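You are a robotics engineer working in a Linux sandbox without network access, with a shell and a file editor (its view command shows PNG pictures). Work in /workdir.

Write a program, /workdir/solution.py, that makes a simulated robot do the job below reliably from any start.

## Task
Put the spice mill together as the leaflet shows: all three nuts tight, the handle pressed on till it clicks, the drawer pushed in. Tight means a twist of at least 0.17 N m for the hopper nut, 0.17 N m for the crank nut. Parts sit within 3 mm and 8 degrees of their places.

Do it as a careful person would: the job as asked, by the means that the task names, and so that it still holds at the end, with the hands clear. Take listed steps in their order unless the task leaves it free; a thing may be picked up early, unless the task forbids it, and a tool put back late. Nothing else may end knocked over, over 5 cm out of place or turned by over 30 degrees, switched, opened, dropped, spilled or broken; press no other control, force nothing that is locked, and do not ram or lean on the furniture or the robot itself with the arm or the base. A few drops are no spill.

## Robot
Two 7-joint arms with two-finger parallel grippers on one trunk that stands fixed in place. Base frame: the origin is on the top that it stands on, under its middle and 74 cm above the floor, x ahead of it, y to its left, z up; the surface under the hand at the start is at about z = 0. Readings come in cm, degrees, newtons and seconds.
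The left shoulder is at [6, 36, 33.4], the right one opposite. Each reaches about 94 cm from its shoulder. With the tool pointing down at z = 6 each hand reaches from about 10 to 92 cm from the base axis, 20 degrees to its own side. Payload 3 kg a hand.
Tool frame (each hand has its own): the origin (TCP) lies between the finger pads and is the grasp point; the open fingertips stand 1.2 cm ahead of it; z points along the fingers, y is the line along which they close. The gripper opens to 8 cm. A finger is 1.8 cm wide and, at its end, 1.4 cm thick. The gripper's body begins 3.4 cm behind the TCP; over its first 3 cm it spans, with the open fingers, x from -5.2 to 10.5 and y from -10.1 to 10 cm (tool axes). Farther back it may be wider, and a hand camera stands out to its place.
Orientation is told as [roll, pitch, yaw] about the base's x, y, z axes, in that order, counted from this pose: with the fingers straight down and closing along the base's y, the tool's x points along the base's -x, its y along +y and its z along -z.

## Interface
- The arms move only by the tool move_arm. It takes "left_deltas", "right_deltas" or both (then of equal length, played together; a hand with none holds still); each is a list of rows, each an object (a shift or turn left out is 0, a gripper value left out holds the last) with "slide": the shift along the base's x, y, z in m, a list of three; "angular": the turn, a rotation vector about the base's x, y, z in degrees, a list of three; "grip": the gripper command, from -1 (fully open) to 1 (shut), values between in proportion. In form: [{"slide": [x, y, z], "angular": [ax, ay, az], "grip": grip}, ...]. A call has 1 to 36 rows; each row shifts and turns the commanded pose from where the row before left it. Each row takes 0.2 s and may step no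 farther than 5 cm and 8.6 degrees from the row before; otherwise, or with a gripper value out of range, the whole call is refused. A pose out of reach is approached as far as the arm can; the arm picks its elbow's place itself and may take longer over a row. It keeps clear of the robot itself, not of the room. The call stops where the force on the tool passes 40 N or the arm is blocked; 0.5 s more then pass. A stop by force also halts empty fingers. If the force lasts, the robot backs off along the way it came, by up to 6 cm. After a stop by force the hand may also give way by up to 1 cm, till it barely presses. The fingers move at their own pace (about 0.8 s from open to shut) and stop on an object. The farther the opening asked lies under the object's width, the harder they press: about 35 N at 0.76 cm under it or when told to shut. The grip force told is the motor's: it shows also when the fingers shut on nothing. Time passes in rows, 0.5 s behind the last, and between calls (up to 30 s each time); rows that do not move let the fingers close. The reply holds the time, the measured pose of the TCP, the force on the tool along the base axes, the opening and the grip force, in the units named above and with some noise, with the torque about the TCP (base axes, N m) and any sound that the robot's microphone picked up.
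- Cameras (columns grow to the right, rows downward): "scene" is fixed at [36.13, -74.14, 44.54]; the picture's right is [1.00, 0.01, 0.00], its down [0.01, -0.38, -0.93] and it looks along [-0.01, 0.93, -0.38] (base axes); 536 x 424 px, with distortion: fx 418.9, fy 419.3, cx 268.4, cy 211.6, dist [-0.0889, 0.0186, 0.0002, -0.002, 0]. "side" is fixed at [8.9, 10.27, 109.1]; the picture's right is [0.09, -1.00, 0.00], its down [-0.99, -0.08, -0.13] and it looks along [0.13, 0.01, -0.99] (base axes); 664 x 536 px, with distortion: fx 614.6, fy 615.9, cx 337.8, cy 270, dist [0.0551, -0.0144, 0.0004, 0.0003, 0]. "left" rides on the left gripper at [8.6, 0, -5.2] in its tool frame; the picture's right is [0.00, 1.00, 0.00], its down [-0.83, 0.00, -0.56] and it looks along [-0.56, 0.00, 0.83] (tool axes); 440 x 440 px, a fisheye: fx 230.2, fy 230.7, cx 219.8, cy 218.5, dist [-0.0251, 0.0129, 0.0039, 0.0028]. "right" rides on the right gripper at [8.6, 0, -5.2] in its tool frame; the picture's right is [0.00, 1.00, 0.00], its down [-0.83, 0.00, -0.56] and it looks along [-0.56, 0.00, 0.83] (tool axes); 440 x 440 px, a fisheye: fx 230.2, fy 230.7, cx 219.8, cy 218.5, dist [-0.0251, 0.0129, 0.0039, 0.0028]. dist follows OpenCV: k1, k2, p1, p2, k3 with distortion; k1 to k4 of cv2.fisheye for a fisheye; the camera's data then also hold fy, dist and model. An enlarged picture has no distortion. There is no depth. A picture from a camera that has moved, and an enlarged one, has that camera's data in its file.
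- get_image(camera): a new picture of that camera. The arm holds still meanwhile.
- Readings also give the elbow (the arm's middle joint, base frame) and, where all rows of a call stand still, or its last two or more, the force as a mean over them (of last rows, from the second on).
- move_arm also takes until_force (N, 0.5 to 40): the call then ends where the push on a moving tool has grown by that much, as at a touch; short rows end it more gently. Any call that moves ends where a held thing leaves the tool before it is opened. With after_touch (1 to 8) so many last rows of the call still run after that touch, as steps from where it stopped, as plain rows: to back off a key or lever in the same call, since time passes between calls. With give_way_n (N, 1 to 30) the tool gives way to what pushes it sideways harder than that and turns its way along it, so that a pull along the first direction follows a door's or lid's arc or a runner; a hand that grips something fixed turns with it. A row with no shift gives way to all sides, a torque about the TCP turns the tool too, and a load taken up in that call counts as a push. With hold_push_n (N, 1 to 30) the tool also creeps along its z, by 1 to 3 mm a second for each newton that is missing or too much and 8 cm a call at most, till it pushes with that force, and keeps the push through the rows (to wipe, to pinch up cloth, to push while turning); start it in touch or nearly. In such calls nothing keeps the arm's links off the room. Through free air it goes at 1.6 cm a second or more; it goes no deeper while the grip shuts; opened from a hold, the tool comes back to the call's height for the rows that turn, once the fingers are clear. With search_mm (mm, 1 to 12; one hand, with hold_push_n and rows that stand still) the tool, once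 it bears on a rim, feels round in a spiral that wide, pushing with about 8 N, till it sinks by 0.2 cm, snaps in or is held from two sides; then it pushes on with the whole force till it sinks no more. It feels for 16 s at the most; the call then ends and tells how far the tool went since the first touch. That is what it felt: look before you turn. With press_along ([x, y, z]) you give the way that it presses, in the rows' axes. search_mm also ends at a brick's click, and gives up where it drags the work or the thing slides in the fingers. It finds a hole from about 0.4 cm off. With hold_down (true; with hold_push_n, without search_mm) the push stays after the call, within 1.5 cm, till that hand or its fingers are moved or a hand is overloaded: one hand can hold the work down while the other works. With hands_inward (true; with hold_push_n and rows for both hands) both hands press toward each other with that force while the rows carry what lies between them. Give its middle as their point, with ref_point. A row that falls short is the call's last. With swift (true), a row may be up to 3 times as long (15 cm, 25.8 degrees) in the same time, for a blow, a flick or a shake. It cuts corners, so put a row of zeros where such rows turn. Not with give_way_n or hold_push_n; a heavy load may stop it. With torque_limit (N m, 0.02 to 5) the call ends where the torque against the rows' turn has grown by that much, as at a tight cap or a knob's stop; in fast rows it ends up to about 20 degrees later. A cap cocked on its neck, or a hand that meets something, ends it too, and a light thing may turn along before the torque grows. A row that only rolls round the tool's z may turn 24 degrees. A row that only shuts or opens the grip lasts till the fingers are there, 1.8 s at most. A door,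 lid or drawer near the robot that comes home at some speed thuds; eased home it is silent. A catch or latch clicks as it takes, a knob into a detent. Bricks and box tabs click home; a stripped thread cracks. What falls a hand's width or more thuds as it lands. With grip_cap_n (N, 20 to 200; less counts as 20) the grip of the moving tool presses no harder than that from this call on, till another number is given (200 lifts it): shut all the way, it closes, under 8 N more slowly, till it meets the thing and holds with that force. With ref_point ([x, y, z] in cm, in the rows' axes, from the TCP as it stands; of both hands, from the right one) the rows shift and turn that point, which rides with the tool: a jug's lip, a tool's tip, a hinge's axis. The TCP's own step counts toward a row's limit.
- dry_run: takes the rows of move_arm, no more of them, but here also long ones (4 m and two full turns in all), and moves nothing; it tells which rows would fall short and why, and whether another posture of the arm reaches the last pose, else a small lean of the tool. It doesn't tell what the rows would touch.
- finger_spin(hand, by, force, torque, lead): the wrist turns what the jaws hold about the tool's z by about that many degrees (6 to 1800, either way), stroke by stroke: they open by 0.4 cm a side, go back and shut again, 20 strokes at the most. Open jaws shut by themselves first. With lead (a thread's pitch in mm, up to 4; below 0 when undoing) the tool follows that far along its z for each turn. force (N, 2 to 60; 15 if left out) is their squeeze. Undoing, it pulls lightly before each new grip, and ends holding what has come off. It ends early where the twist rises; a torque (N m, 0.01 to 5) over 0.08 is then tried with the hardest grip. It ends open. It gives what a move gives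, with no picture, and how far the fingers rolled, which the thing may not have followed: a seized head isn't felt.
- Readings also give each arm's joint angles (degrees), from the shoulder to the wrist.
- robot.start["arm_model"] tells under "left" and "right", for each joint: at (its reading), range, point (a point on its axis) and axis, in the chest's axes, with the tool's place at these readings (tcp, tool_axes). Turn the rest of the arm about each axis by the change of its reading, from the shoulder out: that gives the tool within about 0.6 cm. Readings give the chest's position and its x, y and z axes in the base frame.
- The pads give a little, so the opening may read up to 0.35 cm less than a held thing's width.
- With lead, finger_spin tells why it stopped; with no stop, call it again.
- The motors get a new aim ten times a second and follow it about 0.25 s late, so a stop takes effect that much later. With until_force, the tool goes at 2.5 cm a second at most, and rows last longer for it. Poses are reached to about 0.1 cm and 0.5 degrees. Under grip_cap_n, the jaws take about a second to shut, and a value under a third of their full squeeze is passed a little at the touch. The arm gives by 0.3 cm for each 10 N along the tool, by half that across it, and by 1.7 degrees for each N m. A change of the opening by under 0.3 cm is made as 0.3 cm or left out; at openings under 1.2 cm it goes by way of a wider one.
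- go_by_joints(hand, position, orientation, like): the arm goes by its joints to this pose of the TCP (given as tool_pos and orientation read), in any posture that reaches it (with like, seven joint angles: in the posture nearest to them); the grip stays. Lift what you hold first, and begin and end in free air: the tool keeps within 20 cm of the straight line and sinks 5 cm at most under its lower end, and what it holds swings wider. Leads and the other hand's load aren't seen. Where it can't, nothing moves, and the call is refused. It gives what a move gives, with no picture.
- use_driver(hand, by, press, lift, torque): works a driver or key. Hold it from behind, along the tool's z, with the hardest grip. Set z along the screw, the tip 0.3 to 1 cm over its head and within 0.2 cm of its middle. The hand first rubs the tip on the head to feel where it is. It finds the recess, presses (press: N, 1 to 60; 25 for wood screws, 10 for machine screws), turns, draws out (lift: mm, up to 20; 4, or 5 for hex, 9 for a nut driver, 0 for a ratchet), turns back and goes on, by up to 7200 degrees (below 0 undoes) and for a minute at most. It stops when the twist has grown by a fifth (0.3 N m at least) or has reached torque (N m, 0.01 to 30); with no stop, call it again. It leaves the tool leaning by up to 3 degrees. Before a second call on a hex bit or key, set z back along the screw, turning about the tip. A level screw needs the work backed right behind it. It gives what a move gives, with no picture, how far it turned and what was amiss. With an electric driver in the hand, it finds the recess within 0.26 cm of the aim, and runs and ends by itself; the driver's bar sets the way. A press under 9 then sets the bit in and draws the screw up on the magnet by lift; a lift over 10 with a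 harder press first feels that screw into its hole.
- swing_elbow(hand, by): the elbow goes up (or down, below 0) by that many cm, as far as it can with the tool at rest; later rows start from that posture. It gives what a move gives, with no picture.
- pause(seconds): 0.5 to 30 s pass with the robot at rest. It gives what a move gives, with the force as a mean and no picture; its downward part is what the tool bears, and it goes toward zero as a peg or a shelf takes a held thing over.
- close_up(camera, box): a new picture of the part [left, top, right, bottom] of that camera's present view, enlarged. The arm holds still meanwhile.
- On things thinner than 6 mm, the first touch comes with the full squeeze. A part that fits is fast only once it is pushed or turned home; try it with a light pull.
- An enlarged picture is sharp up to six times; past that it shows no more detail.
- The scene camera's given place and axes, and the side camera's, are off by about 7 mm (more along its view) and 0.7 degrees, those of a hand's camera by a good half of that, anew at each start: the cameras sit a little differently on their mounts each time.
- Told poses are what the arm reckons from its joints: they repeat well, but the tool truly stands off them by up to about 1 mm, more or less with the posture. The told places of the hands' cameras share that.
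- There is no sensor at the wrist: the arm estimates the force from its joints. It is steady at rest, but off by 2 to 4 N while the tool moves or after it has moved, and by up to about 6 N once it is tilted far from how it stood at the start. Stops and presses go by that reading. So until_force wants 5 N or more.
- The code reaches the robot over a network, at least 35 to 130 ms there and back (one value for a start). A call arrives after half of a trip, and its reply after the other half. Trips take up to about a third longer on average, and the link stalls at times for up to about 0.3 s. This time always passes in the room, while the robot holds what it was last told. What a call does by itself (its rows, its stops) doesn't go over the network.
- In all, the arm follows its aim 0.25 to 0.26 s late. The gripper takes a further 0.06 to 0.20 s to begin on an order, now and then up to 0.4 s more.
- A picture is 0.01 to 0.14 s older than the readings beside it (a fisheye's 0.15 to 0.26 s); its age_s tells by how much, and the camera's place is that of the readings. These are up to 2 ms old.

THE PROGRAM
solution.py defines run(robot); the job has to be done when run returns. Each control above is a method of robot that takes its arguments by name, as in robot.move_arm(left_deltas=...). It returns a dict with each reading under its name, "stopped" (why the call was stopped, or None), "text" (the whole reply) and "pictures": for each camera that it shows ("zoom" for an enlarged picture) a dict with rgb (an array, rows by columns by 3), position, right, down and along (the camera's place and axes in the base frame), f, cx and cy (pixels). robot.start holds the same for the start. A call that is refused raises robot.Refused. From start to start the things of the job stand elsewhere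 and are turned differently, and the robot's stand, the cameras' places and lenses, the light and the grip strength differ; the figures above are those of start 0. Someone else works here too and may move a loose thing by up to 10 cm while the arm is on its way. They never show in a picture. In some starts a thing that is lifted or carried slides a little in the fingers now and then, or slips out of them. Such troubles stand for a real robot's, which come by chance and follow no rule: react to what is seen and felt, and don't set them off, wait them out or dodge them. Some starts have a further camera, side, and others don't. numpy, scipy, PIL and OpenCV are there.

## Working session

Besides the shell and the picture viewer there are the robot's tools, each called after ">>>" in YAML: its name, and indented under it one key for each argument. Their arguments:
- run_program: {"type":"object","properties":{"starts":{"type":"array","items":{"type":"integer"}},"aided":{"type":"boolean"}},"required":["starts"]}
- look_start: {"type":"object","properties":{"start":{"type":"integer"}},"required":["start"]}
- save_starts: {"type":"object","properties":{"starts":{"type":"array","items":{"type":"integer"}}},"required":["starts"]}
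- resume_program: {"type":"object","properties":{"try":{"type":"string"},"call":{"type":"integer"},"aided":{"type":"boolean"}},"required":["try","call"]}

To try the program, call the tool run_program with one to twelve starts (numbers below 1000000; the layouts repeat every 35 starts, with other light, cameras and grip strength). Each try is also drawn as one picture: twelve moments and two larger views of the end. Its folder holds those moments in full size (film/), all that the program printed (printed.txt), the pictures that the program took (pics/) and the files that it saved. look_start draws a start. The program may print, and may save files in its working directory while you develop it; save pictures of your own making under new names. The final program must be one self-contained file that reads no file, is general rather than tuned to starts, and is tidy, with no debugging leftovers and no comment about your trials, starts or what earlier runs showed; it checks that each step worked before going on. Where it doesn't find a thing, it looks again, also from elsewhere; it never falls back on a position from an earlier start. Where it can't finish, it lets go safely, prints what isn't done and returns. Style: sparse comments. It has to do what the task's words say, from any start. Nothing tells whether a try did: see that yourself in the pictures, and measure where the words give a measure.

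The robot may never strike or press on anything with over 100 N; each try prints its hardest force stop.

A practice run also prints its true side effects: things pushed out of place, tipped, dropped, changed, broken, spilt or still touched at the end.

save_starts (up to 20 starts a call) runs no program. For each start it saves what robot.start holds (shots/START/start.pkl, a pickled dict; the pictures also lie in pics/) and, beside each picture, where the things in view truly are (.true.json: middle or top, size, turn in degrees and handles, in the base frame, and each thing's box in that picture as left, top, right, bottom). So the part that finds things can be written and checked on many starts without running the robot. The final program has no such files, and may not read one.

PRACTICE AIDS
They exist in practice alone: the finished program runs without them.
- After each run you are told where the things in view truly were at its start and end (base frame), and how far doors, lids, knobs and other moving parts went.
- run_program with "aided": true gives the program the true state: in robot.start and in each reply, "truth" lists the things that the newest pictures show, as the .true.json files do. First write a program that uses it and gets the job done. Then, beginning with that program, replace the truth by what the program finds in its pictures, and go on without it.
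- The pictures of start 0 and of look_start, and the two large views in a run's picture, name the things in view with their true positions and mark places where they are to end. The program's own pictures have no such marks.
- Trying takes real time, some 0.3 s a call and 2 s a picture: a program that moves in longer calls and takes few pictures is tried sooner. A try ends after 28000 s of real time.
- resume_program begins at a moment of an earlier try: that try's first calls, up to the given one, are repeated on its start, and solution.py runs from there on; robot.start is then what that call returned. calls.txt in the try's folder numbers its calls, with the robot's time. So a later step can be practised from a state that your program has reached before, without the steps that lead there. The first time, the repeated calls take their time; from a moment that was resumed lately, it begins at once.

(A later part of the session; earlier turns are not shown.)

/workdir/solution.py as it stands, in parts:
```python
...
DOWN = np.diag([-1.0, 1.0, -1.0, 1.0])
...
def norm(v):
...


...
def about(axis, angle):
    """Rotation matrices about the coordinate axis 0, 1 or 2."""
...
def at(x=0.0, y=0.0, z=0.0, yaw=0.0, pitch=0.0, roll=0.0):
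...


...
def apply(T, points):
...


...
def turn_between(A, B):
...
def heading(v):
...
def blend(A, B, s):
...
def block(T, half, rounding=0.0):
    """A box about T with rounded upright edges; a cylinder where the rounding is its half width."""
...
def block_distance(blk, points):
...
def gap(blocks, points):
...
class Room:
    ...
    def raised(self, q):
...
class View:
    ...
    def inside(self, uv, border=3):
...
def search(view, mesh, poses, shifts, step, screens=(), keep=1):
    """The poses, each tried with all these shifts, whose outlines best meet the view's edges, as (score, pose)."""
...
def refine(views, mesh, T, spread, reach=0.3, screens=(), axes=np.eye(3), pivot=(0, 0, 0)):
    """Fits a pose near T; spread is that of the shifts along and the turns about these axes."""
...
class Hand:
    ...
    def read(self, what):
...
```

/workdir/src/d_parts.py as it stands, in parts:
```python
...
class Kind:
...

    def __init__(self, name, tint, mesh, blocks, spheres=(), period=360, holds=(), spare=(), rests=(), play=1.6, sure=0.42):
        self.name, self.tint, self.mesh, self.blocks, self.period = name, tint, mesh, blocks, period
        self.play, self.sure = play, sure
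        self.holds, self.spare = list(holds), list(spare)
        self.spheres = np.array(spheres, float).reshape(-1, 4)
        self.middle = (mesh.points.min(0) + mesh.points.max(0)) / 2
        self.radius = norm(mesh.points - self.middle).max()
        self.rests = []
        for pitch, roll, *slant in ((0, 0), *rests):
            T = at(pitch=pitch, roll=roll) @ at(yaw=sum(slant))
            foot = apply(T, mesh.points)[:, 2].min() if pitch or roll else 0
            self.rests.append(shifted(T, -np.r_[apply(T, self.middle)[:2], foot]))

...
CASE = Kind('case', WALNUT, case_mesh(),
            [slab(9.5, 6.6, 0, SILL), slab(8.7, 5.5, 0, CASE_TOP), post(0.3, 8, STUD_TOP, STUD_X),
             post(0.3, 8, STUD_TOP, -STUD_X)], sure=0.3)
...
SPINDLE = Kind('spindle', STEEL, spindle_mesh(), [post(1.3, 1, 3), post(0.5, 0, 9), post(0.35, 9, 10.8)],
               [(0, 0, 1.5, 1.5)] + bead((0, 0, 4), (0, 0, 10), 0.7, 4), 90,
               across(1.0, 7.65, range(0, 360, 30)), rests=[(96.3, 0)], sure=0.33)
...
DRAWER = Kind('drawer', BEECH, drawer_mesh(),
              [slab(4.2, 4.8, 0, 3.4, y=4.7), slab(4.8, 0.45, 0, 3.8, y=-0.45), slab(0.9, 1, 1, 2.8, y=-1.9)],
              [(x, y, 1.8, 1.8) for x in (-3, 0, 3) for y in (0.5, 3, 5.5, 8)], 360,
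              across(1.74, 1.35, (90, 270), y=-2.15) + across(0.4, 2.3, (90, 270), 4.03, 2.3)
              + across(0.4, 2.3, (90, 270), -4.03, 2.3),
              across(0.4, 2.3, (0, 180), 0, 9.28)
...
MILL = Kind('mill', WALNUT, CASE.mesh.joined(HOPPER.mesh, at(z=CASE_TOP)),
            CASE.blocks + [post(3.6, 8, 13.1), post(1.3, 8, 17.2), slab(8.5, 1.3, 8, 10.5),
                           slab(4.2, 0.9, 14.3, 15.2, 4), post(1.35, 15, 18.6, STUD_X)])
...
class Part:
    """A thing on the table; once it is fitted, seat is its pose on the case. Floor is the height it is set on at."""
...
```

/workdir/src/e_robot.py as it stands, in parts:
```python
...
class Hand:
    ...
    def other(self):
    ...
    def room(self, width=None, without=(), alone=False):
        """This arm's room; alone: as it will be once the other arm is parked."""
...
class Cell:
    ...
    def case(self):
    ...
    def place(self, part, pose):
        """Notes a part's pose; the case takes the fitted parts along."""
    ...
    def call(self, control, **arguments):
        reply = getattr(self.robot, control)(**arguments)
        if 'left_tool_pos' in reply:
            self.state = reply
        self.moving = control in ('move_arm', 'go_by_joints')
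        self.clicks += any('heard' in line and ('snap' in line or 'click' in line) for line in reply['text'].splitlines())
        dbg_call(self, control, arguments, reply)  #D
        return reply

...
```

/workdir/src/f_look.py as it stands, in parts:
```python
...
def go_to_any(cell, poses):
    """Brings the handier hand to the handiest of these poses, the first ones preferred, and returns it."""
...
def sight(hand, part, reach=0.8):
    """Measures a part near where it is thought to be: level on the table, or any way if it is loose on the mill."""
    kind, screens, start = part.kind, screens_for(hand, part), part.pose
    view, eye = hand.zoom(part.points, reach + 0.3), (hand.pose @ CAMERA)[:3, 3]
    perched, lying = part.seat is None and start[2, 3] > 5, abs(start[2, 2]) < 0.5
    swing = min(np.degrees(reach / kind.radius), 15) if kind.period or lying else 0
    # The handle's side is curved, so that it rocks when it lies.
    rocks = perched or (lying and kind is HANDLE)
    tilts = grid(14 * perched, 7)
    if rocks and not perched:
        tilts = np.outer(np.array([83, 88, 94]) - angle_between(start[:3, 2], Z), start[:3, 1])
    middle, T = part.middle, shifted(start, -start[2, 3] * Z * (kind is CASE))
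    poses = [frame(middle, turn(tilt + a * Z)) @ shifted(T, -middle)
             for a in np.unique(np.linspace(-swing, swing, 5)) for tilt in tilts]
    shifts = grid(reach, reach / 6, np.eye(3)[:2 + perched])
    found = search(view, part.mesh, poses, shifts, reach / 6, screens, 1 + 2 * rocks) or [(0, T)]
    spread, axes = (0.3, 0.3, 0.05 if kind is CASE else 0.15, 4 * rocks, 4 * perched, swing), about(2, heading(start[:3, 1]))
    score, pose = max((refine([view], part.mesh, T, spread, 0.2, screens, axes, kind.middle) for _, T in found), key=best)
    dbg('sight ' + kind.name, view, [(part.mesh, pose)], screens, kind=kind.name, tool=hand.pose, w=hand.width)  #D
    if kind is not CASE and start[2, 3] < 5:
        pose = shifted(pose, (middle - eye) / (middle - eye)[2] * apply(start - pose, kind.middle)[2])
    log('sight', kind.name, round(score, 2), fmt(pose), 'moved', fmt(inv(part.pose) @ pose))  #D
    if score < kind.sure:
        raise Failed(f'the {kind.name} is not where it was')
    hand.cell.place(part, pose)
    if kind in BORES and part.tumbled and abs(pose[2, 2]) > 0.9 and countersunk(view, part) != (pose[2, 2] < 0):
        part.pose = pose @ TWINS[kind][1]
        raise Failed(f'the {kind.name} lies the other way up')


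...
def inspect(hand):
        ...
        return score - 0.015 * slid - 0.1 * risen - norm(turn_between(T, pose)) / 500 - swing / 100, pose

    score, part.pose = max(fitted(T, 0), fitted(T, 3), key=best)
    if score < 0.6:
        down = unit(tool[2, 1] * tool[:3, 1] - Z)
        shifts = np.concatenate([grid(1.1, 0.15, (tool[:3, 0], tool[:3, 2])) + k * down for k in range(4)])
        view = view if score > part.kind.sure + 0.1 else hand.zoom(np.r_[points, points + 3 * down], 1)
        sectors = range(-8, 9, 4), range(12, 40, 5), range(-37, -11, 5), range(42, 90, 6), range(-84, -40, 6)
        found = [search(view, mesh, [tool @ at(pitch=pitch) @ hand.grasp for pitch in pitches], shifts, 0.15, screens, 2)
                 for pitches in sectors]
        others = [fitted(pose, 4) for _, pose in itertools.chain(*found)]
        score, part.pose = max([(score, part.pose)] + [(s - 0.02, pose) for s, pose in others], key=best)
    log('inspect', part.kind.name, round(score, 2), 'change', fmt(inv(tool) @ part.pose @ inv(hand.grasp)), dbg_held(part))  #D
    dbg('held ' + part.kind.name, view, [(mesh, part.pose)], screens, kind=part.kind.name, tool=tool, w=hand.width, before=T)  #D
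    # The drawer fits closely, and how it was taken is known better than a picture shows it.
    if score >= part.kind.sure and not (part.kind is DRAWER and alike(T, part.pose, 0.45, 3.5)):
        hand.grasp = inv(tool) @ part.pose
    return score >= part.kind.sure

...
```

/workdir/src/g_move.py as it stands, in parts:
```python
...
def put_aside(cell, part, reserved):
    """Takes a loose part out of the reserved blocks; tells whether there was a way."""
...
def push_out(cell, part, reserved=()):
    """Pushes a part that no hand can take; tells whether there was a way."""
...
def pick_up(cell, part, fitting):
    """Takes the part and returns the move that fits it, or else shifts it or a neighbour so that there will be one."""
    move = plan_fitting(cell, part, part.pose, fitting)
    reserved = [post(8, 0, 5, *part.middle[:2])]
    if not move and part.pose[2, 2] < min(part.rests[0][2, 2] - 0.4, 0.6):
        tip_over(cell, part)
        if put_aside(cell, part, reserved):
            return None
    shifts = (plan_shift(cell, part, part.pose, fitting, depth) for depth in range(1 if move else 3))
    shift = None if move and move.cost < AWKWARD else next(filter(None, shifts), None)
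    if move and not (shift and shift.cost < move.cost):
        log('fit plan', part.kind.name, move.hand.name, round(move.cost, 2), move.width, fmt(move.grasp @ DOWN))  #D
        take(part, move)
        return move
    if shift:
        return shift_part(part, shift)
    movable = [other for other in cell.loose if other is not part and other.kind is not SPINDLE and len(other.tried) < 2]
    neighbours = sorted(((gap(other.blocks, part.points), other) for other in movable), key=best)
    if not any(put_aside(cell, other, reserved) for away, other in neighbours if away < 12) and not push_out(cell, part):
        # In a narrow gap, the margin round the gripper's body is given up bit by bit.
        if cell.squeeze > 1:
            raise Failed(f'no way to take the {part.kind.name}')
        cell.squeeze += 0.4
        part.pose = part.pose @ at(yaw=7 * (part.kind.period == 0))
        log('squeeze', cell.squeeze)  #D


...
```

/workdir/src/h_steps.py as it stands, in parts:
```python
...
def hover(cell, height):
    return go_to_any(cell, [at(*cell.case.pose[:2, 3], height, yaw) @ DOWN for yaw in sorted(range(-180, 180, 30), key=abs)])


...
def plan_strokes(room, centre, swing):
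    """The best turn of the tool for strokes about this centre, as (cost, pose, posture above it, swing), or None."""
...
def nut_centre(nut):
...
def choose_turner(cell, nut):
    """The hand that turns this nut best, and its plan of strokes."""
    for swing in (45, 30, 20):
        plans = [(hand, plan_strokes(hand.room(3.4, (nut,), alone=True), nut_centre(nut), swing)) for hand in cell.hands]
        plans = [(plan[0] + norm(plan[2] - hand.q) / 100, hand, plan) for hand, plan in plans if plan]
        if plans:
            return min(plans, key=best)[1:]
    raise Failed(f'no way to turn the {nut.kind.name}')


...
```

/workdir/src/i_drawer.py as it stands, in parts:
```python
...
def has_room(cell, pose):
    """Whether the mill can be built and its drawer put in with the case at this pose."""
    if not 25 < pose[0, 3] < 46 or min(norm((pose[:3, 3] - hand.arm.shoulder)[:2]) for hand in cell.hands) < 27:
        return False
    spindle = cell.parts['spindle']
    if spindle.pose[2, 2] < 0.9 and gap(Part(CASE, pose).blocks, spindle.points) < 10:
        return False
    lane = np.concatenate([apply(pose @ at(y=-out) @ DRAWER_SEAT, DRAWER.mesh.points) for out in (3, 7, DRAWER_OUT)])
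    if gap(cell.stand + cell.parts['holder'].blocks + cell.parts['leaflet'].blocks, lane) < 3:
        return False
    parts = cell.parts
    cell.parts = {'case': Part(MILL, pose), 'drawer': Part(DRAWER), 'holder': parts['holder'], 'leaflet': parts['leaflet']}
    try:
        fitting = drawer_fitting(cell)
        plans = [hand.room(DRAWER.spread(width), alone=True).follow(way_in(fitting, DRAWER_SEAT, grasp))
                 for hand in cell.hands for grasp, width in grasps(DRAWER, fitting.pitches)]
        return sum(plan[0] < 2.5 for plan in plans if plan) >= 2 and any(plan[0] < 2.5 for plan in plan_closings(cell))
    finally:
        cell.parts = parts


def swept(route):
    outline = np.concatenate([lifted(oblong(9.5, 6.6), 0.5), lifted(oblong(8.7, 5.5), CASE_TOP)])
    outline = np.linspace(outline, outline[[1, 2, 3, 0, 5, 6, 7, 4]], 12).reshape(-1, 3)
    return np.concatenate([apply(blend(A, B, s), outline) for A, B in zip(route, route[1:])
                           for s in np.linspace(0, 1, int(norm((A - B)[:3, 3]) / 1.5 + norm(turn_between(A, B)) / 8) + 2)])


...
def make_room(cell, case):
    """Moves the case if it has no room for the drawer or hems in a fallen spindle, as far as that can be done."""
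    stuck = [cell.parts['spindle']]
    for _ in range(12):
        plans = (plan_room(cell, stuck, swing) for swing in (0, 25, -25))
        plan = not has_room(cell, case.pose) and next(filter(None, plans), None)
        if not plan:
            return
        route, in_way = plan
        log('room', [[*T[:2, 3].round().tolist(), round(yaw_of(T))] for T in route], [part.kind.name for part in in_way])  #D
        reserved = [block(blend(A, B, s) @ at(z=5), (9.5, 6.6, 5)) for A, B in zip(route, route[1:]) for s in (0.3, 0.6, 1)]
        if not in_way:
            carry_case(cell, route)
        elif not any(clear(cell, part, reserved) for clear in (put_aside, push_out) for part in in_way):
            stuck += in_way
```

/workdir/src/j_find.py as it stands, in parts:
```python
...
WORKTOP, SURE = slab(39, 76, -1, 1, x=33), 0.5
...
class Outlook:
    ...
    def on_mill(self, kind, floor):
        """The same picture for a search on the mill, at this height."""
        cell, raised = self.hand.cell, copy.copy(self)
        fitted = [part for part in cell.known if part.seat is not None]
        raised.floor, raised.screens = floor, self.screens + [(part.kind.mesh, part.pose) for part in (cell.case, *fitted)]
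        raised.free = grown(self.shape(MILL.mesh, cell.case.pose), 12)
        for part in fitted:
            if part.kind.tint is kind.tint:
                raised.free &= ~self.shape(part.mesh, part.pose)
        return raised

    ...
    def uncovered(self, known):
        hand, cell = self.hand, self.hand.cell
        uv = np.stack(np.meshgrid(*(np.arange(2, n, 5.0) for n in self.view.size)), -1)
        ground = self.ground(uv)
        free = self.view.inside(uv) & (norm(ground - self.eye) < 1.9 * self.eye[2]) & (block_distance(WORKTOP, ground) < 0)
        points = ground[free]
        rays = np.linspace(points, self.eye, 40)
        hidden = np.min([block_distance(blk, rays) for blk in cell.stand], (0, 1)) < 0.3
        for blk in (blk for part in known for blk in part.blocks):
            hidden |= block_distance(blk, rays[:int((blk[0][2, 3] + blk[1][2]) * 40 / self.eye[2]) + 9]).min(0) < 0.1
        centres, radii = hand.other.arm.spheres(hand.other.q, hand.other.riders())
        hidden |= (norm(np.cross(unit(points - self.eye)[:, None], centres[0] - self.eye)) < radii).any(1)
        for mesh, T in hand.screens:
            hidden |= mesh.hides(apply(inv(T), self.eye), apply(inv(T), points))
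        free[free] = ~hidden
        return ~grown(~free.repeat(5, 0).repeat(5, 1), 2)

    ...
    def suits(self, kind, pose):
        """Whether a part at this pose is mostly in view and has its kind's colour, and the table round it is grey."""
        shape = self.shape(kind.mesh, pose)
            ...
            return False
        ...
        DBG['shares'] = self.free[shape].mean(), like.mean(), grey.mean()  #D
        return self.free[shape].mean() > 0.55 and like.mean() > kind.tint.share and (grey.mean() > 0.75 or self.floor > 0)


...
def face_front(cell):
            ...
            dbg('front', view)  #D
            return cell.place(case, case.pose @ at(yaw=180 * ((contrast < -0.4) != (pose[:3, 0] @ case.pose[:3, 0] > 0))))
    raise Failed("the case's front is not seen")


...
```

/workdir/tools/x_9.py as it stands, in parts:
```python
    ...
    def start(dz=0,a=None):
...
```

```bash
cd /workdir; python3 - <<'E'
import ast,collections
s=open('solution.py').read(); t=ast.parse(s)
names=collections.Counter(n.id for n in ast.walk(t) if isinstance(n,ast.Name) and isinstance(n.ctx,ast.Load))
attrs=collections.Counter(n.attr for n in ast.walk(t) if isinstance(n,ast.Attribute) and isinstance(n.ctx,ast.Load))
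for n in ast.walk(t):
    if isinstance(n,(ast.FunctionDef,ast.ClassDef)) and not names[n.name] and not attrs[n.name] and not n.name.startswith('__'): print('unused def',n.name)
    if isinstance(n,ast.Attribute) and isinstance(n.ctx,ast.Store) and not attrs[n.attr]: print('unused attr',n.attr)
    if isinstance(n,ast.Name) and isinstance(n.ctx,ast.Store) and not names[n.id]: print('unused name',n.id,n.lineno)
for f in ast.walk(t):
    if isinstance(f,ast.FunctionDef):
        loads={n.id for n in ast.walk(f) if isinstance(n,ast.Name) and isinstance(n.ctx,ast.Load)}
        for n in ast.walk(f):
            if isinstance(n,ast.Name) and isinstance(n.ctx,ast.Store) and n.id not in loads and n.id!='_': print('local unused',f.name,n.id,n.lineno)
        for a in f.args.args:
            if a.arg not in loads and a.arg not in('_','self'): print('arg unused',f.name,a.arg)
E
sed -n 1,95p src/c_eye.py
```

```text
unused name _ 1352
unused name _ 1602
unused name _ 1842
unused name _ 2189
unused name _ 2516
unused name _ 213
unused name _ 474
unused name _ 591
unused name _ 949
unused name _ 1089
unused name _ 1225
unused name _ 1542
unused name _ 1559
unused name _ 1732
unused name _ 1978
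unused name _ 1978
unused name _ 1986
unused name _ 2067
unused name _ 2138
unused name _ 2161
unused name _ 2304
unused name _ 2316
unused name _ 316
unused name _ 1240
unused name _ 1395
unused name _ 1567
unused name _ 2527
unused name _ 1964
unused name _ 2328
unused name _ 221
unused name _ 1136
unused name _ 1203
unused name _ 1177
unused name _ 1480
unused name _ 2342
unused name _ 2540
unused name _ 2540
unused name _ 315

# ---------------------------------------------------------------- pictures and model fitting

class View:
    """A picture with its camera; mount corrects the camera's told place."""

    def __init__(self, picture, mount=np.eye(4)):
        self.rgb = picture['rgb']
        axes = Rotation.from_matrix(np.c_[picture['right'], picture['down'], picture['along']]).as_matrix()
        self.told, self.mount = frame(picture['position'], axes), mount
        self.focal = np.array([picture['f'], picture.get('fy', picture['f'])])
        self.centre = np.array([picture['cx'], picture['cy']])
        self.lens, self.dist = picture.get('model'), picture.get('dist')
        self.size = np.array(self.rgb.shape[1::-1])
        self.slopes = {}

    @property
    def pose(self):
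        return self.told @ self.mount

    def pixels(self, local):
        xy, z = local[..., :2], local[..., 2:]
        if self.lens == 'fisheye':
            r = norm(xy)[..., None] + 1e-9
            t = np.arctan2(r, z)
            xy = xy / r * t * np.polyval([*self.dist[::-1], 1], t * t)
        else:
            xy = xy / np.maximum(z, 1e-3)
            if self.dist is not None:
                xy = xy * np.polyval([self.dist[1], self.dist[0], 1], np.minimum(norm(xy)[..., None] ** 2, 2))
        return xy * self.focal + self.centre

    def project(self, points):
        return self.pixels(apply(inv(self.pose), points))

    def rays(self, uv):
        """The directions in which these pixels of a fisheye look."""
        xy = (uv - self.centre) / self.focal
        t = norm(xy)[..., None] / np.polyval([*self.dist[::-1], 1], np.minimum(norm(xy)[..., None] ** 2, 1.2))
        return np.concatenate([unit(xy) * np.sin(t), np.cos(t)], -1) @ self.pose[:3, :3].T

    def inside(self, uv, border=3):
        lit = self.lens != 'fisheye' or norm(uv - self.centre) < 0.555 * self.size[0]
        return ((uv > border) & (uv < self.size - 1 - border)).all(-1) & lit

    def slope(self, blur):
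        """Colour gradients along the columns and the rows."""
        if blur not in self.slopes:
            image = cv2.GaussianBlur(np.log(self.rgb.astype(np.float32) + 25), (0, 0), blur)
            self.slopes[blur] = [cv2.Sobel(image, cv2.CV_32F, *d, scale=blur * 2.5 / 8) for d in ((1, 0), (0, 1))]
        return self.slopes[blur]

    def ridges(self, spread):
        """Edge strength for eight directions, shrunk so that a pixel is about this spread; and its scale."""
        shrink = 2 ** int(np.clip(np.log2(spread / 1.2), 0, 3))
        if ('ridges', shrink) not in self.slopes:
            gx, gy = self.slope(1.0 if shrink < 4 else 2.0)
            xx, xy, yy = ((a * b).mean(2) for a, b in ((gx, gx), (gx, gy), (gy, gy)))
            layers = []
            for a in np.arange(8) * np.pi / 8:
                across = np.maximum(xx * np.cos(a) ** 2 + xy * np.sin(2 * a) + yy * np.sin(a) ** 2, 0)
                layer = saturate(np.sqrt(across), 2 * np.sqrt(np.maximum(xx + yy - across, 0))).astype(np.float32)
                layer = cv2.dilate(layer, np.ones((shrink | 1, shrink | 1), np.uint8))[::shrink, ::shrink]
                layers.append(np.pad(cv2.GaussianBlur(layer, (0, 0), 0.8), 1))
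            self.slopes['ridges', shrink] = np.array(layers)
        return self.slopes['ridges', shrink], shrink

    def contrast(self, uv, normal, blur):
        """Step in log brightness across and along lines through these pixels."""
        gx, gy = (sample(g, uv) for g in self.slope(blur))
        nx, ny = normal[..., :1], normal[..., 1:]
        return norm(gx * nx + gy * ny) / 3 ** 0.5, norm(gy * nx - gx * ny) / 3 ** 0.5


def blurred(image, sigma):
    return cv2.GaussianBlur(image.astype(np.float32), (0, 0), sigma)


def sample(image, uv):
    flat = uv.reshape(-1, 2).astype(np.float32)
    padded = np.r_[flat, np.zeros((-len(flat) % 1024, 2), np.float32)].reshape(-1, 1024, 2)
    values = cv2.remap(image, padded, None, cv2.INTER_LINEAR)
    return values.reshape(-1, *image.shape[2:])[:len(flat)].reshape(uv.shape[:-1] + image.shape[2:])


def saturate(across, along, level=0.04):
    square = np.maximum(across - 0.7 * along, 0) ** 2
    return square / (square + level ** 2)


class Mesh:
    """Surfaces, each stretched over closed loops with equally many points, and loops marked on them."""

    def __init__(self, *surfaces, marks=()):
        triangles, edges, normals = [], [], []
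```

```bash
cd /workdir; python3 - <<'E'
def sub(p,*pairs):
    s=open(p).read()
    for a,b in pairs:
        assert s.count(a)==1,(p,a,s.count(a))
        s=s.replace(a,b)
    open(p,'w').write(s)
sub('src/d_parts.py',("spare=(), rests=(), play=1.6, sure=0.42):","spare=(), rests=(),\n                 play=1.6, sure=0.42):"))
sub('src/e_robot.py',("""        self.clicks += any('heard' in line and ('snap' in line or 'click' in line) for line in reply['text'].splitlines())
""","""        sounds = [line for line in reply['text'].splitlines() if 'heard' in line]
        self.clicks += any('snap' in line or 'click' in line for line in sounds)
"""))
sub('src/f_look.py',("""    spread, axes = (0.3, 0.3, 0.05 if kind is CASE else 0.15, 4 * rocks, 4 * perched, swing), about(2, heading(start[:3, 1]))
    score, pose = max((refine([view], part.mesh, T, spread, 0.2, screens, axes, kind.middle) for _, T in found), key=best)
""","""    spread = 0.3, 0.3, 0.05 if kind is CASE else 0.15, 4 * rocks, 4 * perched, swing
    axes = about(2, heading(start[:3, 1]))
    fits = [refine([view], part.mesh, T, spread, 0.2, screens, axes, kind.middle) for _, T in found]
    score, pose = max(fits, key=best)
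"""),("""        found = [search(view, mesh, [tool @ at(pitch=pitch) @ hand.grasp for pitch in pitches], shifts, 0.15, screens, 2)
                 for pitches in sectors]
""","""        swung = [[tool @ at(pitch=pitch) @ hand.grasp for pitch in pitches] for pitches in sectors]
        found = [search(view, mesh, poses, shifts, 0.15, screens, 2) for poses in swung]
"""))
sub('src/g_move.py',("""    movable = [other for other in cell.loose if other is not part and other.kind is not SPINDLE and len(other.tried) < 2]
    neighbours = sorted(((gap(other.blocks, part.points), other) for other in movable), key=best)
    if not any(put_aside(cell, other, reserved) for away, other in neighbours if away < 12) and not push_out(cell, part):
""","""    movable = [other for other in cell.loose if other.kind is not SPINDLE and len(other.tried) < 2]
    by_gap = sorted(((gap(other.blocks, part.points), other) for other in movable if other is not part), key=best)
    neighbours = [other for away, other in by_gap if away < 12]
    if not any(put_aside(cell, other, reserved) for other in neighbours) and not push_out(cell, part):
"""))
sub('src/h_steps.py',("""    return go_to_any(cell, [at(*cell.case.pose[:2, 3], height, yaw) @ DOWN for yaw in sorted(range(-180, 180, 30), key=abs)])
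""","""    yaws = sorted(range(-180, 180, 30), key=abs)
    return go_to_any(cell, [at(*cell.case.pose[:2, 3], height, yaw) @ DOWN for yaw in yaws])
"""),("""    for swing in (45, 30, 20):
        plans = [(hand, plan_strokes(hand.room(3.4, (nut,), alone=True), nut_centre(nut), swing)) for hand in cell.hands]
""","""    centre = nut_centre(nut)
    for swing in (45, 30, 20):
        plans = [(hand, plan_strokes(hand.room(3.4, (nut,), alone=True), centre, swing)) for hand in cell.hands]
"""))
sub('src/i_drawer.py',("""    cell.parts = {'case': Part(MILL, pose), 'drawer': Part(DRAWER), 'holder': parts['holder'], 'leaflet': parts['leaflet']}
""","""    cell.parts = {'case': Part(MILL, pose), 'drawer': Part(DRAWER),
                  'holder': parts['holder'], 'leaflet': parts['leaflet']}
"""),("""    return np.concatenate([apply(blend(A, B, s), outline) for A, B in zip(route, route[1:])
                           for s in np.linspace(0, 1, int(norm((A - B)[:3, 3]) / 1.5 + norm(turn_between(A, B)) / 8) + 2)])
""","""    poses = [blend(A, B, s) for A, B in zip(route, route[1:])
             for s in np.linspace(0, 1, int(norm((A - B)[:3, 3]) / 1.5 + norm(turn_between(A, B)) / 8) + 2)]
    return np.concatenate([apply(T, outline) for T in poses])
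"""),("""        reserved = [block(blend(A, B, s) @ at(z=5), (9.5, 6.6, 5)) for A, B in zip(route, route[1:]) for s in (0.3, 0.6, 1)]
""","""        reserved = [block(blend(A, B, s) @ at(z=5), (9.5, 6.6, 5))
                    for A, B in zip(route, route[1:]) for s in (0.3, 0.6, 1)]
"""))
sub('src/j_find.py',("""        raised.floor, raised.screens = floor, self.screens + [(part.kind.mesh, part.pose) for part in (cell.case, *fitted)]
""","""        raised.floor = floor
        raised.screens = self.screens + [(part.kind.mesh, part.pose) for part in (cell.case, *fitted)]
"""),("""        free = self.view.inside(uv) & (norm(ground - self.eye) < 1.9 * self.eye[2]) & (block_distance(WORKTOP, ground) < 0)
""","""        steep = norm(ground - self.eye) < 1.9 * self.eye[2]
        free = self.view.inside(uv) & steep & (block_distance(WORKTOP, ground) < 0)
"""),("""        return self.free[shape].mean() > 0.55 and like.mean() > kind.tint.share and (grey.mean() > 0.75 or self.floor > 0)
""","""        apart = grey.mean() > 0.75 or self.floor > 0
        return self.free[shape].mean() > 0.55 and like.mean() > kind.tint.share and apart
"""),("""            return cell.place(case, case.pose @ at(yaw=180 * ((contrast < -0.4) != (pose[:3, 0] @ case.pose[:3, 0] > 0))))
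""","""            turned = (contrast < -0.4) != (pose[:3, 0] @ case.pose[:3, 0] > 0)
            return cell.place(case, case.pose @ at(yaw=180 * turned))
"""))
E
python3 tools/build.py --final; awk 'length>120' solution.py | wc -l; python3 tools/build.py;  (timeout 300 bash tools/all.sh -x 3 2>&1 | tail -5); python3 tools/build.py; rm -rf bak/src_077; cp -r src bak/src_077
```

```text
2554 lines
0
2743 lines
3 ok ["room([[19,3,75],[27,5,75]],[handle,hoppernut])", shift:handle, "room([[19,3,75],[27,5,75]],[hoppernut])", shift:hopper nut, room([[19,3,75],[27,5,75]],[]), slow:case:26, shift:hopper, shift:crank]  53s 3917deg
2743 lines
```

>>> run_program:
  starts: [261,262,263,264,265,266,267,268,269,270,271,272]

```text
start 261: the program ran to its end; ended at 1619 s after 1157 calls; force stops 0; side effects: none; picture: runs/077_start261/film.png
truly, at the start (base frame, cm): spice mill case middle [21.3, -10.1, 5.3], turned 91.0 degrees; burr spindle middle [43.3, -4.8, 6.2], turned -66.0 degrees; burr ring middle [37.6, 15.7, 1.2], turned 46.0 degrees; mill hopper middle [11.6, 15.6, 2.3], turned 179.0 degrees; spindle collar middle [30.5, 21.7, 0.6], turned -172.0 degrees; mill crank middle [25.9, -42.7, 1.2], turned -98.0 degrees; mill drawer middle [39.4, -41.8, 1.9], turned 51.0 degrees; hopper nut middle [22.9, -33.3, 0.7], turned -45.0 degrees; hopper nut middle [37.3, -16.3, 0.7], turned 98.0 degrees; crank nut middle [16.8, -36.1, 1.0], turned -15.0 degrees; crank handle middle [28.7, -54.0, 1.3], turned -119.0 degrees; mill leaflet middle [63.6, -8.1, 13.3], turned -92.0 degrees; spindle holder middle [43.3, -4.8, 0.9], turned -66.0 degrees
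truly, at the end (base frame, cm): spice mill case middle [27.8, -17.8, 5.3], turned 91.0 degrees; burr spindle middle [27.8, -17.8, 10.8], turned 85.0 degrees; burr ring middle [27.8, -17.8, 8.2], turned 31.0 degrees; mill hopper middle [27.7, -17.8, 10.9], turned -89.0 degrees; spindle collar middle [27.7, -17.8, 13.7], turned 91.0 degrees; mill crank middle [27.6, -14.2, 15.5], turned 92.0 degrees; mill drawer middle [30.0, -17.7, 2.9], turned 91.0 degrees; hopper nut middle [27.9, -25.0, 9.8], turned -81.0 degrees; hopper nut middle [27.7, -10.6, 9.7], turned 47.0 degrees; crank nut middle [27.7, -17.8, 16.1], turned -13.0 degrees; crank handle middle [27.5, -10.6, 16.9], turned 63.0 degrees
the spice mill is together

start 262: the program ran to its end; ended at 1339 s after 985 calls; force stops 0; side effects: none; picture: runs/077_start262/film.png
truly, at the start (base frame, cm): spice mill case middle [39.0, 8.5, 5.3], turned 127.0 degrees; burr spindle middle [28.0, 27.6, 6.2], turned -82.0 degrees; burr ring middle [44.7, 33.5, 1.2], turned -146.0 degrees; mill hopper middle [14.3, 13.6, 2.3], turned 46.0 degrees; spindle collar middle [32.0, 43.3, 0.6], turned -108.0 degrees; mill crank middle [20.2, -4.7, 1.2], turned 96.0 degrees; mill drawer middle [43.5, -19.4, 1.9], turned -103.0 degrees; hopper nut middle [21.1, -18.3, 0.7], turned -74.0 degrees; hopper nut middle [32.7, -20.9, 0.7], turned 137.0 degrees; crank nut middle [27.8, -6.9, 1.0], turned 88.0 degrees; crank handle middle [30.8, -28.9, 1.3], turned 39.0 degrees; mill leaflet middle [63.6, 8.4, 13.3], turned -90.0 degrees; spindle holder middle [28.0, 27.6, 0.9], turned -82.0 degrees
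truly, at the end (base frame, cm): spice mill case middle [32.9, 6.7, 5.3], turned 126.0 degrees; burr spindle middle [32.9, 6.7, 10.8], turned -65.0 degrees; burr ring middle [33.0, 6.8, 8.2], turned 126.0 degrees; mill hopper middle [32.9, 6.7, 10.9], turned 126.0 degrees; spindle collar middle [32.9, 6.7, 13.7], turned 14.0 degrees; mill crank middle [30.7, 9.7, 15.5], turned 127.0 degrees; mill drawer middle [34.7, 8.0, 2.9], turned 126.0 degrees; hopper nut middle [28.7, 12.6, 9.7], turned -60.0 degrees; hopper nut middle [37.2, 0.9, 9.8], turned 139.0 degrees; crank nut middle [32.9, 6.8, 16.1], turned -107.0 degrees; crank handle middle [28.5, 12.6, 16.8], turned 43.0 degrees
the spice mill is together

start 263: the program ran to its end; ended at 1393 s after 1049 calls; force stops 0; side effects: none; picture: runs/077_start263/film.png
truly, at the start (base frame, cm): spice mill case middle [39.4, -2.6, 5.3], turned -96.0 degrees; burr spindle middle [36.2, 16.2, 6.2], turned -88.0 degrees; burr ring middle [47.6, 14.1, 1.2], turned 113.0 degrees; mill hopper middle [19.0, 20.9, 2.3], turned 60.0 degrees; spindle collar middle [44.1, 26.8, 0.6], turned 174.0 degrees; mill crank middle [28.8, -35.9, 1.2], turned 15.0 degrees; mill drawer middle [43.9, -23.3, 1.9], turned 21.0 degrees; hopper nut middle [32.8, -19.4, 0.7], turned 101.0 degrees; hopper nut middle [22.7, -27.3, 0.7], turned 83.0 degrees; crank nut middle [18.0, -42.0, 1.0], turned 37.0 degrees; crank handle middle [24.0, -21.4, 1.3], turned 124.0 degrees; mill leaflet middle [63.5, 0.1, 13.3], turned -93.0 degrees
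truly, at the end (base frame, cm): spice mill case middle [39.3, -2.6, 5.3], turned -95.0 degrees; burr spindle middle [39.3, -2.7, 10.8], turned 166.0 degrees; burr ring middle [39.3, -2.7, 8.2], turned 25.0 degrees; mill hopper middle [39.3, -2.7, 10.9], turned 85.0 degrees; spindle collar middle [39.3, -2.7, 13.7], turned 136.0 degrees; mill crank middle [39.0, -6.3, 15.5], turned -95.0 degrees; mill drawer middle [37.1, -2.5, 2.9], turned -94.0 degrees; hopper nut middle [38.6, -9.8, 9.7], turned 75.0 degrees; hopper nut middle [40.0, 4.5, 9.7], turned 82.0 degrees; crank nut middle [39.3, -2.8, 16.1], turned 129.0 degrees; crank handle middle [38.8, -9.9, 16.8], turned 20.0 degrees
trying again: the handle does not go in
the spice mill is together

start 264: the program ran to its end; ended at 1537 s after 1125 calls; force stops 0; side effects: none; picture: runs/077_start264/film.png
truly, at the start (base frame, cm): spice mill case middle [40.0, 7.3, 5.3], turned -77.0 degrees; burr spindle middle [43.6, 23.7, 6.2], turned -68.0 degrees; burr ring middle [12.2, 5.8, 1.2], turned 163.0 degrees; mill hopper middle [23.4, 33.8, 2.3], turned 101.0 degrees; spindle collar middle [59.1, 25.3, 0.6], turned 38.0 degrees; mill crank middle [41.5, -23.8, 1.2], turned 32.0 degrees; mill drawer middle [42.8, -11.5, 1.9], turned -2.0 degrees; hopper nut middle [20.6, -4.8, 0.7], turned 99.0 degrees; hopper nut middle [30.2, -20.5, 0.7], turned 111.0 degrees; crank nut middle [30.4, -9.0, 1.0], turned 76.0 degrees; crank handle middle [10.9, -22.0, 1.3], turned -8.0 degrees; mill leaflet middle [62.5, -1.5, 13.3], turned -86.0 degrees; spindle holder middle [43.6, 23.7, 0.9], turned -68.0 degrees
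truly, at the end (base frame, cm): spice mill case middle [39.7, 7.1, 5.3], turned -79.0 degrees; burr spindle middle [39.7, 7.1, 10.8], turned 93.0 degrees; burr ring middle [39.7, 7.1, 8.2], turned 161.0 degrees; mill hopper middle [39.7, 7.1, 10.9], turned 100.0 degrees; spindle collar middle [39.7, 7.0, 13.7], turned -59.0 degrees; mill crank middle [40.4, 3.5, 15.5], turned -79.0 degrees; mill drawer middle [37.5, 6.8, 2.9], turned -81.0 degrees; hopper nut middle [38.4, 14.2, 9.7], turned 135.0 degrees; hopper nut middle [41.0, 0.1, 9.7], turned 119.0 degrees; crank nut middle [39.7, 7.0, 16.1], turned 32.0 degrees; crank handle middle [41.1, -0.1, 16.8], turned -90.0 degrees
the spice mill is together

start 265: the program ran to its end; ended at 1403 s after 986 calls; force stops 0; side effects: none; picture: runs/077_start265/film.png
truly, at the start (base frame, cm): spice mill case middle [38.9, -9.4, 5.3], turned -143.0 degrees; burr spindle middle [31.8, 13.2, 6.2], turned -71.0 degrees; burr ring middle [51.5, 30.3, 1.2], turned 28.0 degrees; mill hopper middle [27.5, 31.2, 2.3], turned 82.0 degrees; spindle collar middle [21.2, 7.3, 0.6], turned -127.0 degrees; mill crank middle [21.4, -35.5, 1.2], turned -13.0 degrees; mill drawer middle [31.5, -49.3, 1.9], turned 68.0 degrees; hopper nut middle [19.4, -19.4, 0.7], turned -162.0 degrees; hopper nut middle [18.0, -3.6, 0.7], turned -36.0 degrees; crank nut middle [31.3, -33.1, 1.0], turned -154.0 degrees; crank handle middle [22.3, -28.3, 1.3], turned -5.0 degrees; mill leaflet middle [63.3, -5.3, 13.3], turned -92.0 degrees; spindle holder middle [31.8, 13.2, 0.9], turned -71.0 degrees
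truly, at the end (base frame, cm): spice mill case middle [38.7, -9.4, 5.3], turned -143.0 degrees; burr spindle middle [38.7, -9.4, 10.8], turned -151.0 degrees; burr ring middle [38.7, -9.3, 8.2], turned -23.0 degrees; mill hopper middle [38.8, -9.4, 10.9], turned 37.0 degrees; spindle collar middle [38.8, -9.4, 13.7], turned 139.0 degrees; mill crank middle [35.9, -11.6, 15.5], turned -142.0 degrees; mill drawer middle [37.3, -7.7, 2.9], turned -143.0 degrees; hopper nut middle [44.5, -5.0, 9.7], turned 177.0 degrees; hopper nut middle [33.0, -13.7, 9.7], turned -148.0 degrees; crank nut middle [38.7, -9.4, 16.1], turned -86.0 degrees; crank handle middle [33.1, -13.8, 16.9], turned 167.0 degrees
the spice mill is together

start 266: the program ran to its end; ended at 1574 s after 1178 calls; force stops 0; side effects: none; picture: runs/077_start266/film.png
truly, at the start (base frame, cm): spice mill case middle [34.8, -8.1, 5.3], turned 1.0 degrees; burr spindle middle [26.8, 10.2, 6.2], turned -82.0 degrees; burr ring middle [39.8, 14.5, 1.2], turned 36.0 degrees; mill hopper middle [21.9, 25.0, 2.3], turned 121.0 degrees; spindle collar middle [16.4, 5.2, 0.6], turned -153.0 degrees; mill crank middle [20.8, -41.7, 1.2], turned -5.0 degrees; mill drawer middle [36.7, -33.2, 1.9], turned 84.0 degrees; hopper nut middle [25.4, -21.9, 0.7], turned 91.0 degrees; hopper nut middle [40.5, -22.0, 0.7], turned -157.0 degrees; crank nut middle [9.7, -15.4, 1.0], turned -80.0 degrees; crank handle middle [16.0, -9.2, 1.3], turned -88.0 degrees; mill leaflet middle [58.4, -21.1, 13.3], turned -91.0 degrees; spindle holder middle [26.8, 10.2, 0.9], turned -82.0 degrees
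truly, at the end (base frame, cm): spice mill case middle [34.5, -8.3, 5.3], turned -1.0 degrees; burr spindle middle [34.5, -8.2, 10.8], turned -7.0 degrees; burr ring middle [34.5, -8.2, 8.2], turned -1.0 degrees; mill hopper middle [34.4, -8.2, 10.9], turned -1.0 degrees; spindle collar middle [34.5, -8.2, 13.7], turned 165.0 degrees; mill crank middle [38.1, -8.3, 15.5], turned -1.0 degrees; mill drawer middle [34.5, -10.4, 2.9], turned -1.0 degrees; hopper nut middle [41.7, -8.3, 9.7], turned 119.0 degrees; hopper nut middle [27.3, -8.2, 9.7], turned 117.0 degrees; crank nut middle [34.5, -8.2, 16.1], turned -179.0 degrees; crank handle middle [41.7, -8.3, 16.9], turned 50.0 degrees
the spice mill is together

start 267: the program ran to its end; ended at 1759 s after 1374 calls; force stops 4, the hardest at 40 N; side effects: none; picture: runs/077_start267/film.png
truly, at the start (base frame, cm): spice mill case middle [35.8, 0.6, 5.3], turned -96.0 degrees; burr spindle middle [35.0, 19.5, 6.2], turned -121.0 degrees; burr ring middle [26.4, 16.7, 1.2], turned -24.0 degrees; mill hopper middle [13.5, 9.2, 2.3], turned 63.0 degrees; spindle collar middle [49.8, 15.6, 0.6], turned -58.0 degrees; mill crank middle [30.2, -18.2, 1.2], turned 119.0 degrees; mill drawer middle [45.1, -18.8, 1.9], turned -100.0 degrees; hopper nut middle [47.7, -0.7, 0.7], turned -90.0 degrees; hopper nut middle [48.7, -32.5, 0.7], turned 19.0 degrees; crank nut middle [22.1, -7.7, 1.0], turned -137.0 degrees; crank handle middle [5.0, -11.5, 1.3], turned -83.0 degrees; mill leaflet middle [63.9, -6.8, 13.3], turned -88.0 degrees
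truly, at the end (base frame, cm): spice mill case middle [35.4, 1.0, 5.3], turned -99.0 degrees; burr spindle middle [35.4, 1.0, 10.8], turned 73.0 degrees; burr ring middle [35.4, 1.0, 8.2], turned -39.0 degrees; mill hopper middle [35.3, 1.0, 10.9], turned 81.0 degrees; spindle collar middle [35.4, 1.0, 13.7], turned -167.0 degrees; mill crank middle [34.8, -2.6, 15.5], turned -100.0 degrees; mill drawer middle [33.3, 1.2, 2.9], turned -99.0 degrees; hopper nut middle [36.5, 8.1, 9.7], turned -19.0 degrees; hopper nut middle [34.3, -6.1, 9.7], turned 44.0 degrees; crank nut middle [35.4, 1.0, 16.1], turned -138.0 degrees; crank handle middle [34.2, -6.1, 16.9], turned -49.0 degrees
trying again: the drawer is not seen well in the fingers
trying again: the drawer does not go in
the spice mill is together

start 268: the program ran to its end; ended at 1326 s after 966 calls; force stops 0; side effects: none; picture: runs/077_start268/film.png
truly, at the start (base frame, cm): spice mill case middle [40.1, -14.2, 5.3], turned -84.0 degrees; burr spindle middle [34.2, 10.4, 6.2], turned -100.0 degrees; burr ring middle [41.9, 19.3, 1.2], turned 68.0 degrees; mill hopper middle [13.9, 2.2, 2.3], turned 79.0 degrees; spindle collar middle [48.8, 6.8, 0.6], turned -68.0 degrees; mill crank middle [23.4, -16.9, 1.2], turned 144.0 degrees; mill drawer middle [37.9, -34.5, 1.9], turned -84.0 degrees; hopper nut middle [48.0, -28.8, 0.7], turned -31.0 degrees; hopper nut middle [26.8, -5.6, 0.7], turned 106.0 degrees; crank nut middle [16.6, -30.2, 1.0], turned -168.0 degrees; crank handle middle [27.4, -50.6, 1.3], turned -158.0 degrees; mill leaflet middle [61.5, -19.9, 13.3], turned -90.0 degrees; spindle holder middle [34.2, 10.4, 0.9], turned -100.0 degrees
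truly, at the end (base frame, cm): spice mill case middle [40.1, -14.1, 5.3], turned -84.0 degrees; burr spindle middle [40.2, -14.1, 10.8], turned -93.0 degrees; burr ring middle [40.1, -14.1, 8.2], turned 96.0 degrees; mill hopper middle [40.1, -14.1, 10.9], turned 96.0 degrees; spindle collar middle [40.1, -14.1, 13.7], turned 134.0 degrees; mill crank middle [40.6, -17.7, 15.5], turned -84.0 degrees; mill drawer middle [38.0, -14.3, 2.9], turned -84.0 degrees; hopper nut middle [39.4, -6.9, 9.7], turned -120.0 degrees; hopper nut middle [40.9, -21.3, 9.7], turned 155.0 degrees; crank nut middle [40.2, -14.1, 16.1], turned 26.0 degrees; crank handle middle [41.0, -21.3, 16.9], turned -53.0 degrees
trying again: the drawer slipped out of the fingers
the spice mill is together

start 269: the program ran to its end; ended at 1357 s after 995 calls; force stops 0; side effects: none; picture: runs/077_start269/film.png
truly, at the start (base frame, cm): spice mill case middle [38.0, 7.3, 5.3], turned 99.0 degrees; burr spindle middle [31.4, 29.2, 6.2], turned -112.0 degrees; burr ring middle [21.5, 8.7, 1.2], turned 111.0 degrees; mill hopper middle [20.8, 22.3, 2.3], turned 81.0 degrees; spindle collar middle [41.8, 30.3, 0.6], turned -59.0 degrees; mill crank middle [30.5, -15.6, 1.2], turned 132.0 degrees; mill drawer middle [15.0, -3.2, 1.9], turned 78.0 degrees; hopper nut middle [40.2, -9.5, 0.7], turned 172.0 degrees; hopper nut middle [44.4, -24.0, 0.7], turned -21.0 degrees; crank nut middle [17.6, -18.0, 1.0], turned -173.0 degrees; crank handle middle [11.8, -19.9, 1.3], turned -15.0 degrees; mill leaflet middle [61.0, 6.3, 13.3], turned -87.0 degrees; spindle holder middle [31.4, 29.2, 0.9], turned -112.0 degrees
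truly, at the end (base frame, cm): spice mill case middle [27.8, 7.2, 5.3], turned 100.0 degrees; burr spindle middle [27.8, 7.2, 10.8], turned -180.0 degrees; burr ring middle [27.8, 7.3, 8.2], turned 100.0 degrees; mill hopper middle [27.8, 7.2, 10.9], turned 100.0 degrees; spindle collar middle [27.8, 7.2, 13.7], turned -140.0 degrees; mill crank middle [27.2, 10.8, 15.5], turned 100.0 degrees; mill drawer middle [30.0, 7.7, 2.9], turned 100.0 degrees; hopper nut middle [26.6, 14.3, 9.7], turned 122.0 degrees; hopper nut middle [29.1, 0.1, 9.7], turned -12.0 degrees; crank nut middle [27.8, 7.3, 16.1], turned -106.0 degrees; crank handle middle [26.5, 14.4, 16.9], turned 27.0 degrees
the spice mill is together

start 270: the program ran to its end; ended at 1541 s after 1075 calls; force stops 2, the hardest at 40 N; side effects: none; picture: runs/077_start270/film.png
truly, at the start (base frame, cm): spice mill case middle [39.3, 10.3, 5.3], turned 103.0 degrees; burr spindle middle [40.9, 27.5, 6.2], turned -54.0 degrees; burr ring middle [37.8, 39.6, 1.2], turned -173.0 degrees; mill hopper middle [21.7, 27.1, 2.3], turned -179.0 degrees; spindle collar middle [49.6, 37.2, 0.6], turned 124.0 degrees; mill crank middle [24.2, -30.4, 1.2], turned -106.0 degrees; mill drawer middle [31.8, -14.3, 1.9], turned -37.0 degrees; hopper nut middle [23.5, -1.7, 0.7], turned -179.0 degrees; hopper nut middle [34.1, -31.4, 0.7], turned -6.0 degrees; crank nut middle [27.3, 10.3, 1.0], turned 100.0 degrees; crank handle middle [13.6, -14.3, 1.3], turned 62.0 degrees; mill leaflet middle [60.5, -5.4, 13.3], turned -86.0 degrees; spindle holder middle [40.9, 27.5, 0.9], turned -54.0 degrees
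truly, at the end (base frame, cm): spice mill case middle [27.4, 10.3, 5.3], turned 102.0 degrees; burr spindle middle [27.3, 10.3, 10.8], turned 93.0 degrees; burr ring middle [27.3, 10.3, 8.2], turned 162.0 degrees; mill hopper middle [27.4, 10.2, 10.9], turned 102.0 degrees; spindle collar middle [27.4, 10.3, 13.7], turned 23.0 degrees; mill crank middle [26.6, 13.8, 15.5], turned 102.0 degrees; mill drawer middle [29.5, 10.8, 2.9], turned 102.0 degrees; hopper nut middle [25.9, 17.3, 9.7], turned -68.0 degrees; hopper nut middle [28.8, 3.2, 9.8], turned -14.0 degrees; crank nut middle [27.3, 10.3, 16.1], turned 75.0 degrees; crank handle middle [25.8, 17.3, 16.8], turned 40.0 degrees
trying again: the hopper nut is not where it was
trying again: the crank nut slipped out of the fingers
trying again: the crank nut had to be tipped over
trying again: the right arm was stopped: stopped (right hand): the force on the tool passed its limit at 40 N (the readings are from after the stop); the commanded pose is now the measured one
trying again: the crank nut had to be tipped over
the spice mill is together

start 271: the program ran to its end; ended at 1578 s after 1159 calls; force stops 1, the hardest at 52 N; side effects: none; picture: runs/077_start271/film.png
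truly, at the start (base frame, cm): spice mill case middle [36.0, 17.6, 5.3], turned -90.0 degrees; burr spindle middle [39.2, 33.5, 6.2], turned -92.0 degrees; burr ring middle [47.4, 28.7, 1.2], turned -37.0 degrees; mill hopper middle [21.9, 39.8, 2.3], turned -21.0 degrees; spindle collar middle [12.7, 53.4, 0.6], turned -87.0 degrees; mill crank middle [18.2, 11.8, 1.2], turned 59.0 degrees; mill drawer middle [38.6, -6.4, 1.9], turned 91.0 degrees; hopper nut middle [23.6, 4.0, 0.7], turned 53.0 degrees; hopper nut middle [10.2, -18.2, 0.7], turned -152.0 degrees; crank nut middle [26.8, -28.2, 1.0], turned -170.0 degrees; crank handle middle [20.0, -1.6, 1.3], turned 147.0 degrees; mill leaflet middle [62.9, 16.6, 13.3], turned -90.0 degrees; spindle holder middle [39.2, 33.5, 0.9], turned -92.0 degrees
truly, at the end (base frame, cm): spice mill case middle [35.7, 17.6, 5.3], turned -91.0 degrees; burr spindle middle [35.7, 17.6, 10.8], turned 173.0 degrees; burr ring middle [35.6, 17.6, 8.2], turned 30.0 degrees; mill hopper middle [35.7, 17.7, 10.9], turned -91.0 degrees; spindle collar middle [35.7, 17.6, 13.7], turned -77.0 degrees; mill crank middle [35.5, 14.0, 15.5], turned -93.0 degrees; mill drawer middle [33.4, 17.7, 2.9], turned -92.0 degrees; hopper nut middle [35.8, 24.8, 9.8], turned 116.0 degrees; hopper nut middle [35.5, 10.4, 9.7], turned -109.0 degrees; crank nut middle [35.7, 17.6, 16.1], turned -69.0 degrees; crank handle middle [35.3, 10.5, 16.9], turned -54.0 degrees
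trying again: the right arm was stopped: stopped (right hand): the force on the tool passed its limit at 52 N (the readings are from after the stop); the commanded pose is now the measured one
the spice mill is together

start 272: the program ran to its end; ended at 1402 s after 1015 calls; force stops 0; side effects: none; picture: runs/077_start272/film.png
truly, at the start (base frame, cm): spice mill case middle [34.7, -3.0, 5.3], turned -86.0 degrees; burr spindle middle [42.9, 17.8, 6.2], turned -81.0 degrees; burr ring middle [48.6, -1.6, 1.2], turned 85.0 degrees; mill hopper middle [19.7, 15.7, 2.3], turned 165.0 degrees; spindle collar middle [42.7, 42.8, 0.6], turned 112.0 degrees; mill crank middle [14.1, -23.6, 1.2], turned -172.0 degrees; mill drawer middle [17.4, -8.8, 1.9], turned -54.0 degrees; hopper nut middle [19.3, 6.5, 0.7], turned 8.0 degrees; hopper nut middle [39.5, -24.5, 0.7], turned -163.0 degrees; crank nut middle [51.1, -12.6, 1.0], turned 162.0 degrees; crank handle middle [31.7, -20.6, 1.3], turned 43.0 degrees; mill leaflet middle [63.9, -7.4, 13.3], turned -90.0 degrees; spindle holder middle [42.9, 17.8, 0.9], turned -81.0 degrees
truly, at the end (base frame, cm): spice mill case middle [34.6, -2.9, 5.3], turned -86.0 degrees; burr spindle middle [34.7, -3.0, 10.8], turned 175.0 degrees; burr ring middle [34.6, -2.9, 8.2], turned 94.0 degrees; mill hopper middle [34.7, -2.9, 10.9], turned 94.0 degrees; spindle collar middle [34.7, -3.0, 13.7], turned -70.0 degrees; mill crank middle [34.9, -6.6, 15.5], turned -87.0 degrees; mill drawer middle [32.5, -3.0, 2.9], turned -86.0 degrees; hopper nut middle [34.2, 4.3, 9.7], turned -47.0 degrees; hopper nut middle [35.1, -10.1, 9.7], turned -176.0 degrees; crank nut middle [34.7, -3.0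, 16.1], turned -143.0 degrees; crank handle middle [35.1, -10.2, 16.8], turned -17.0 degrees
the spice mill is together
```

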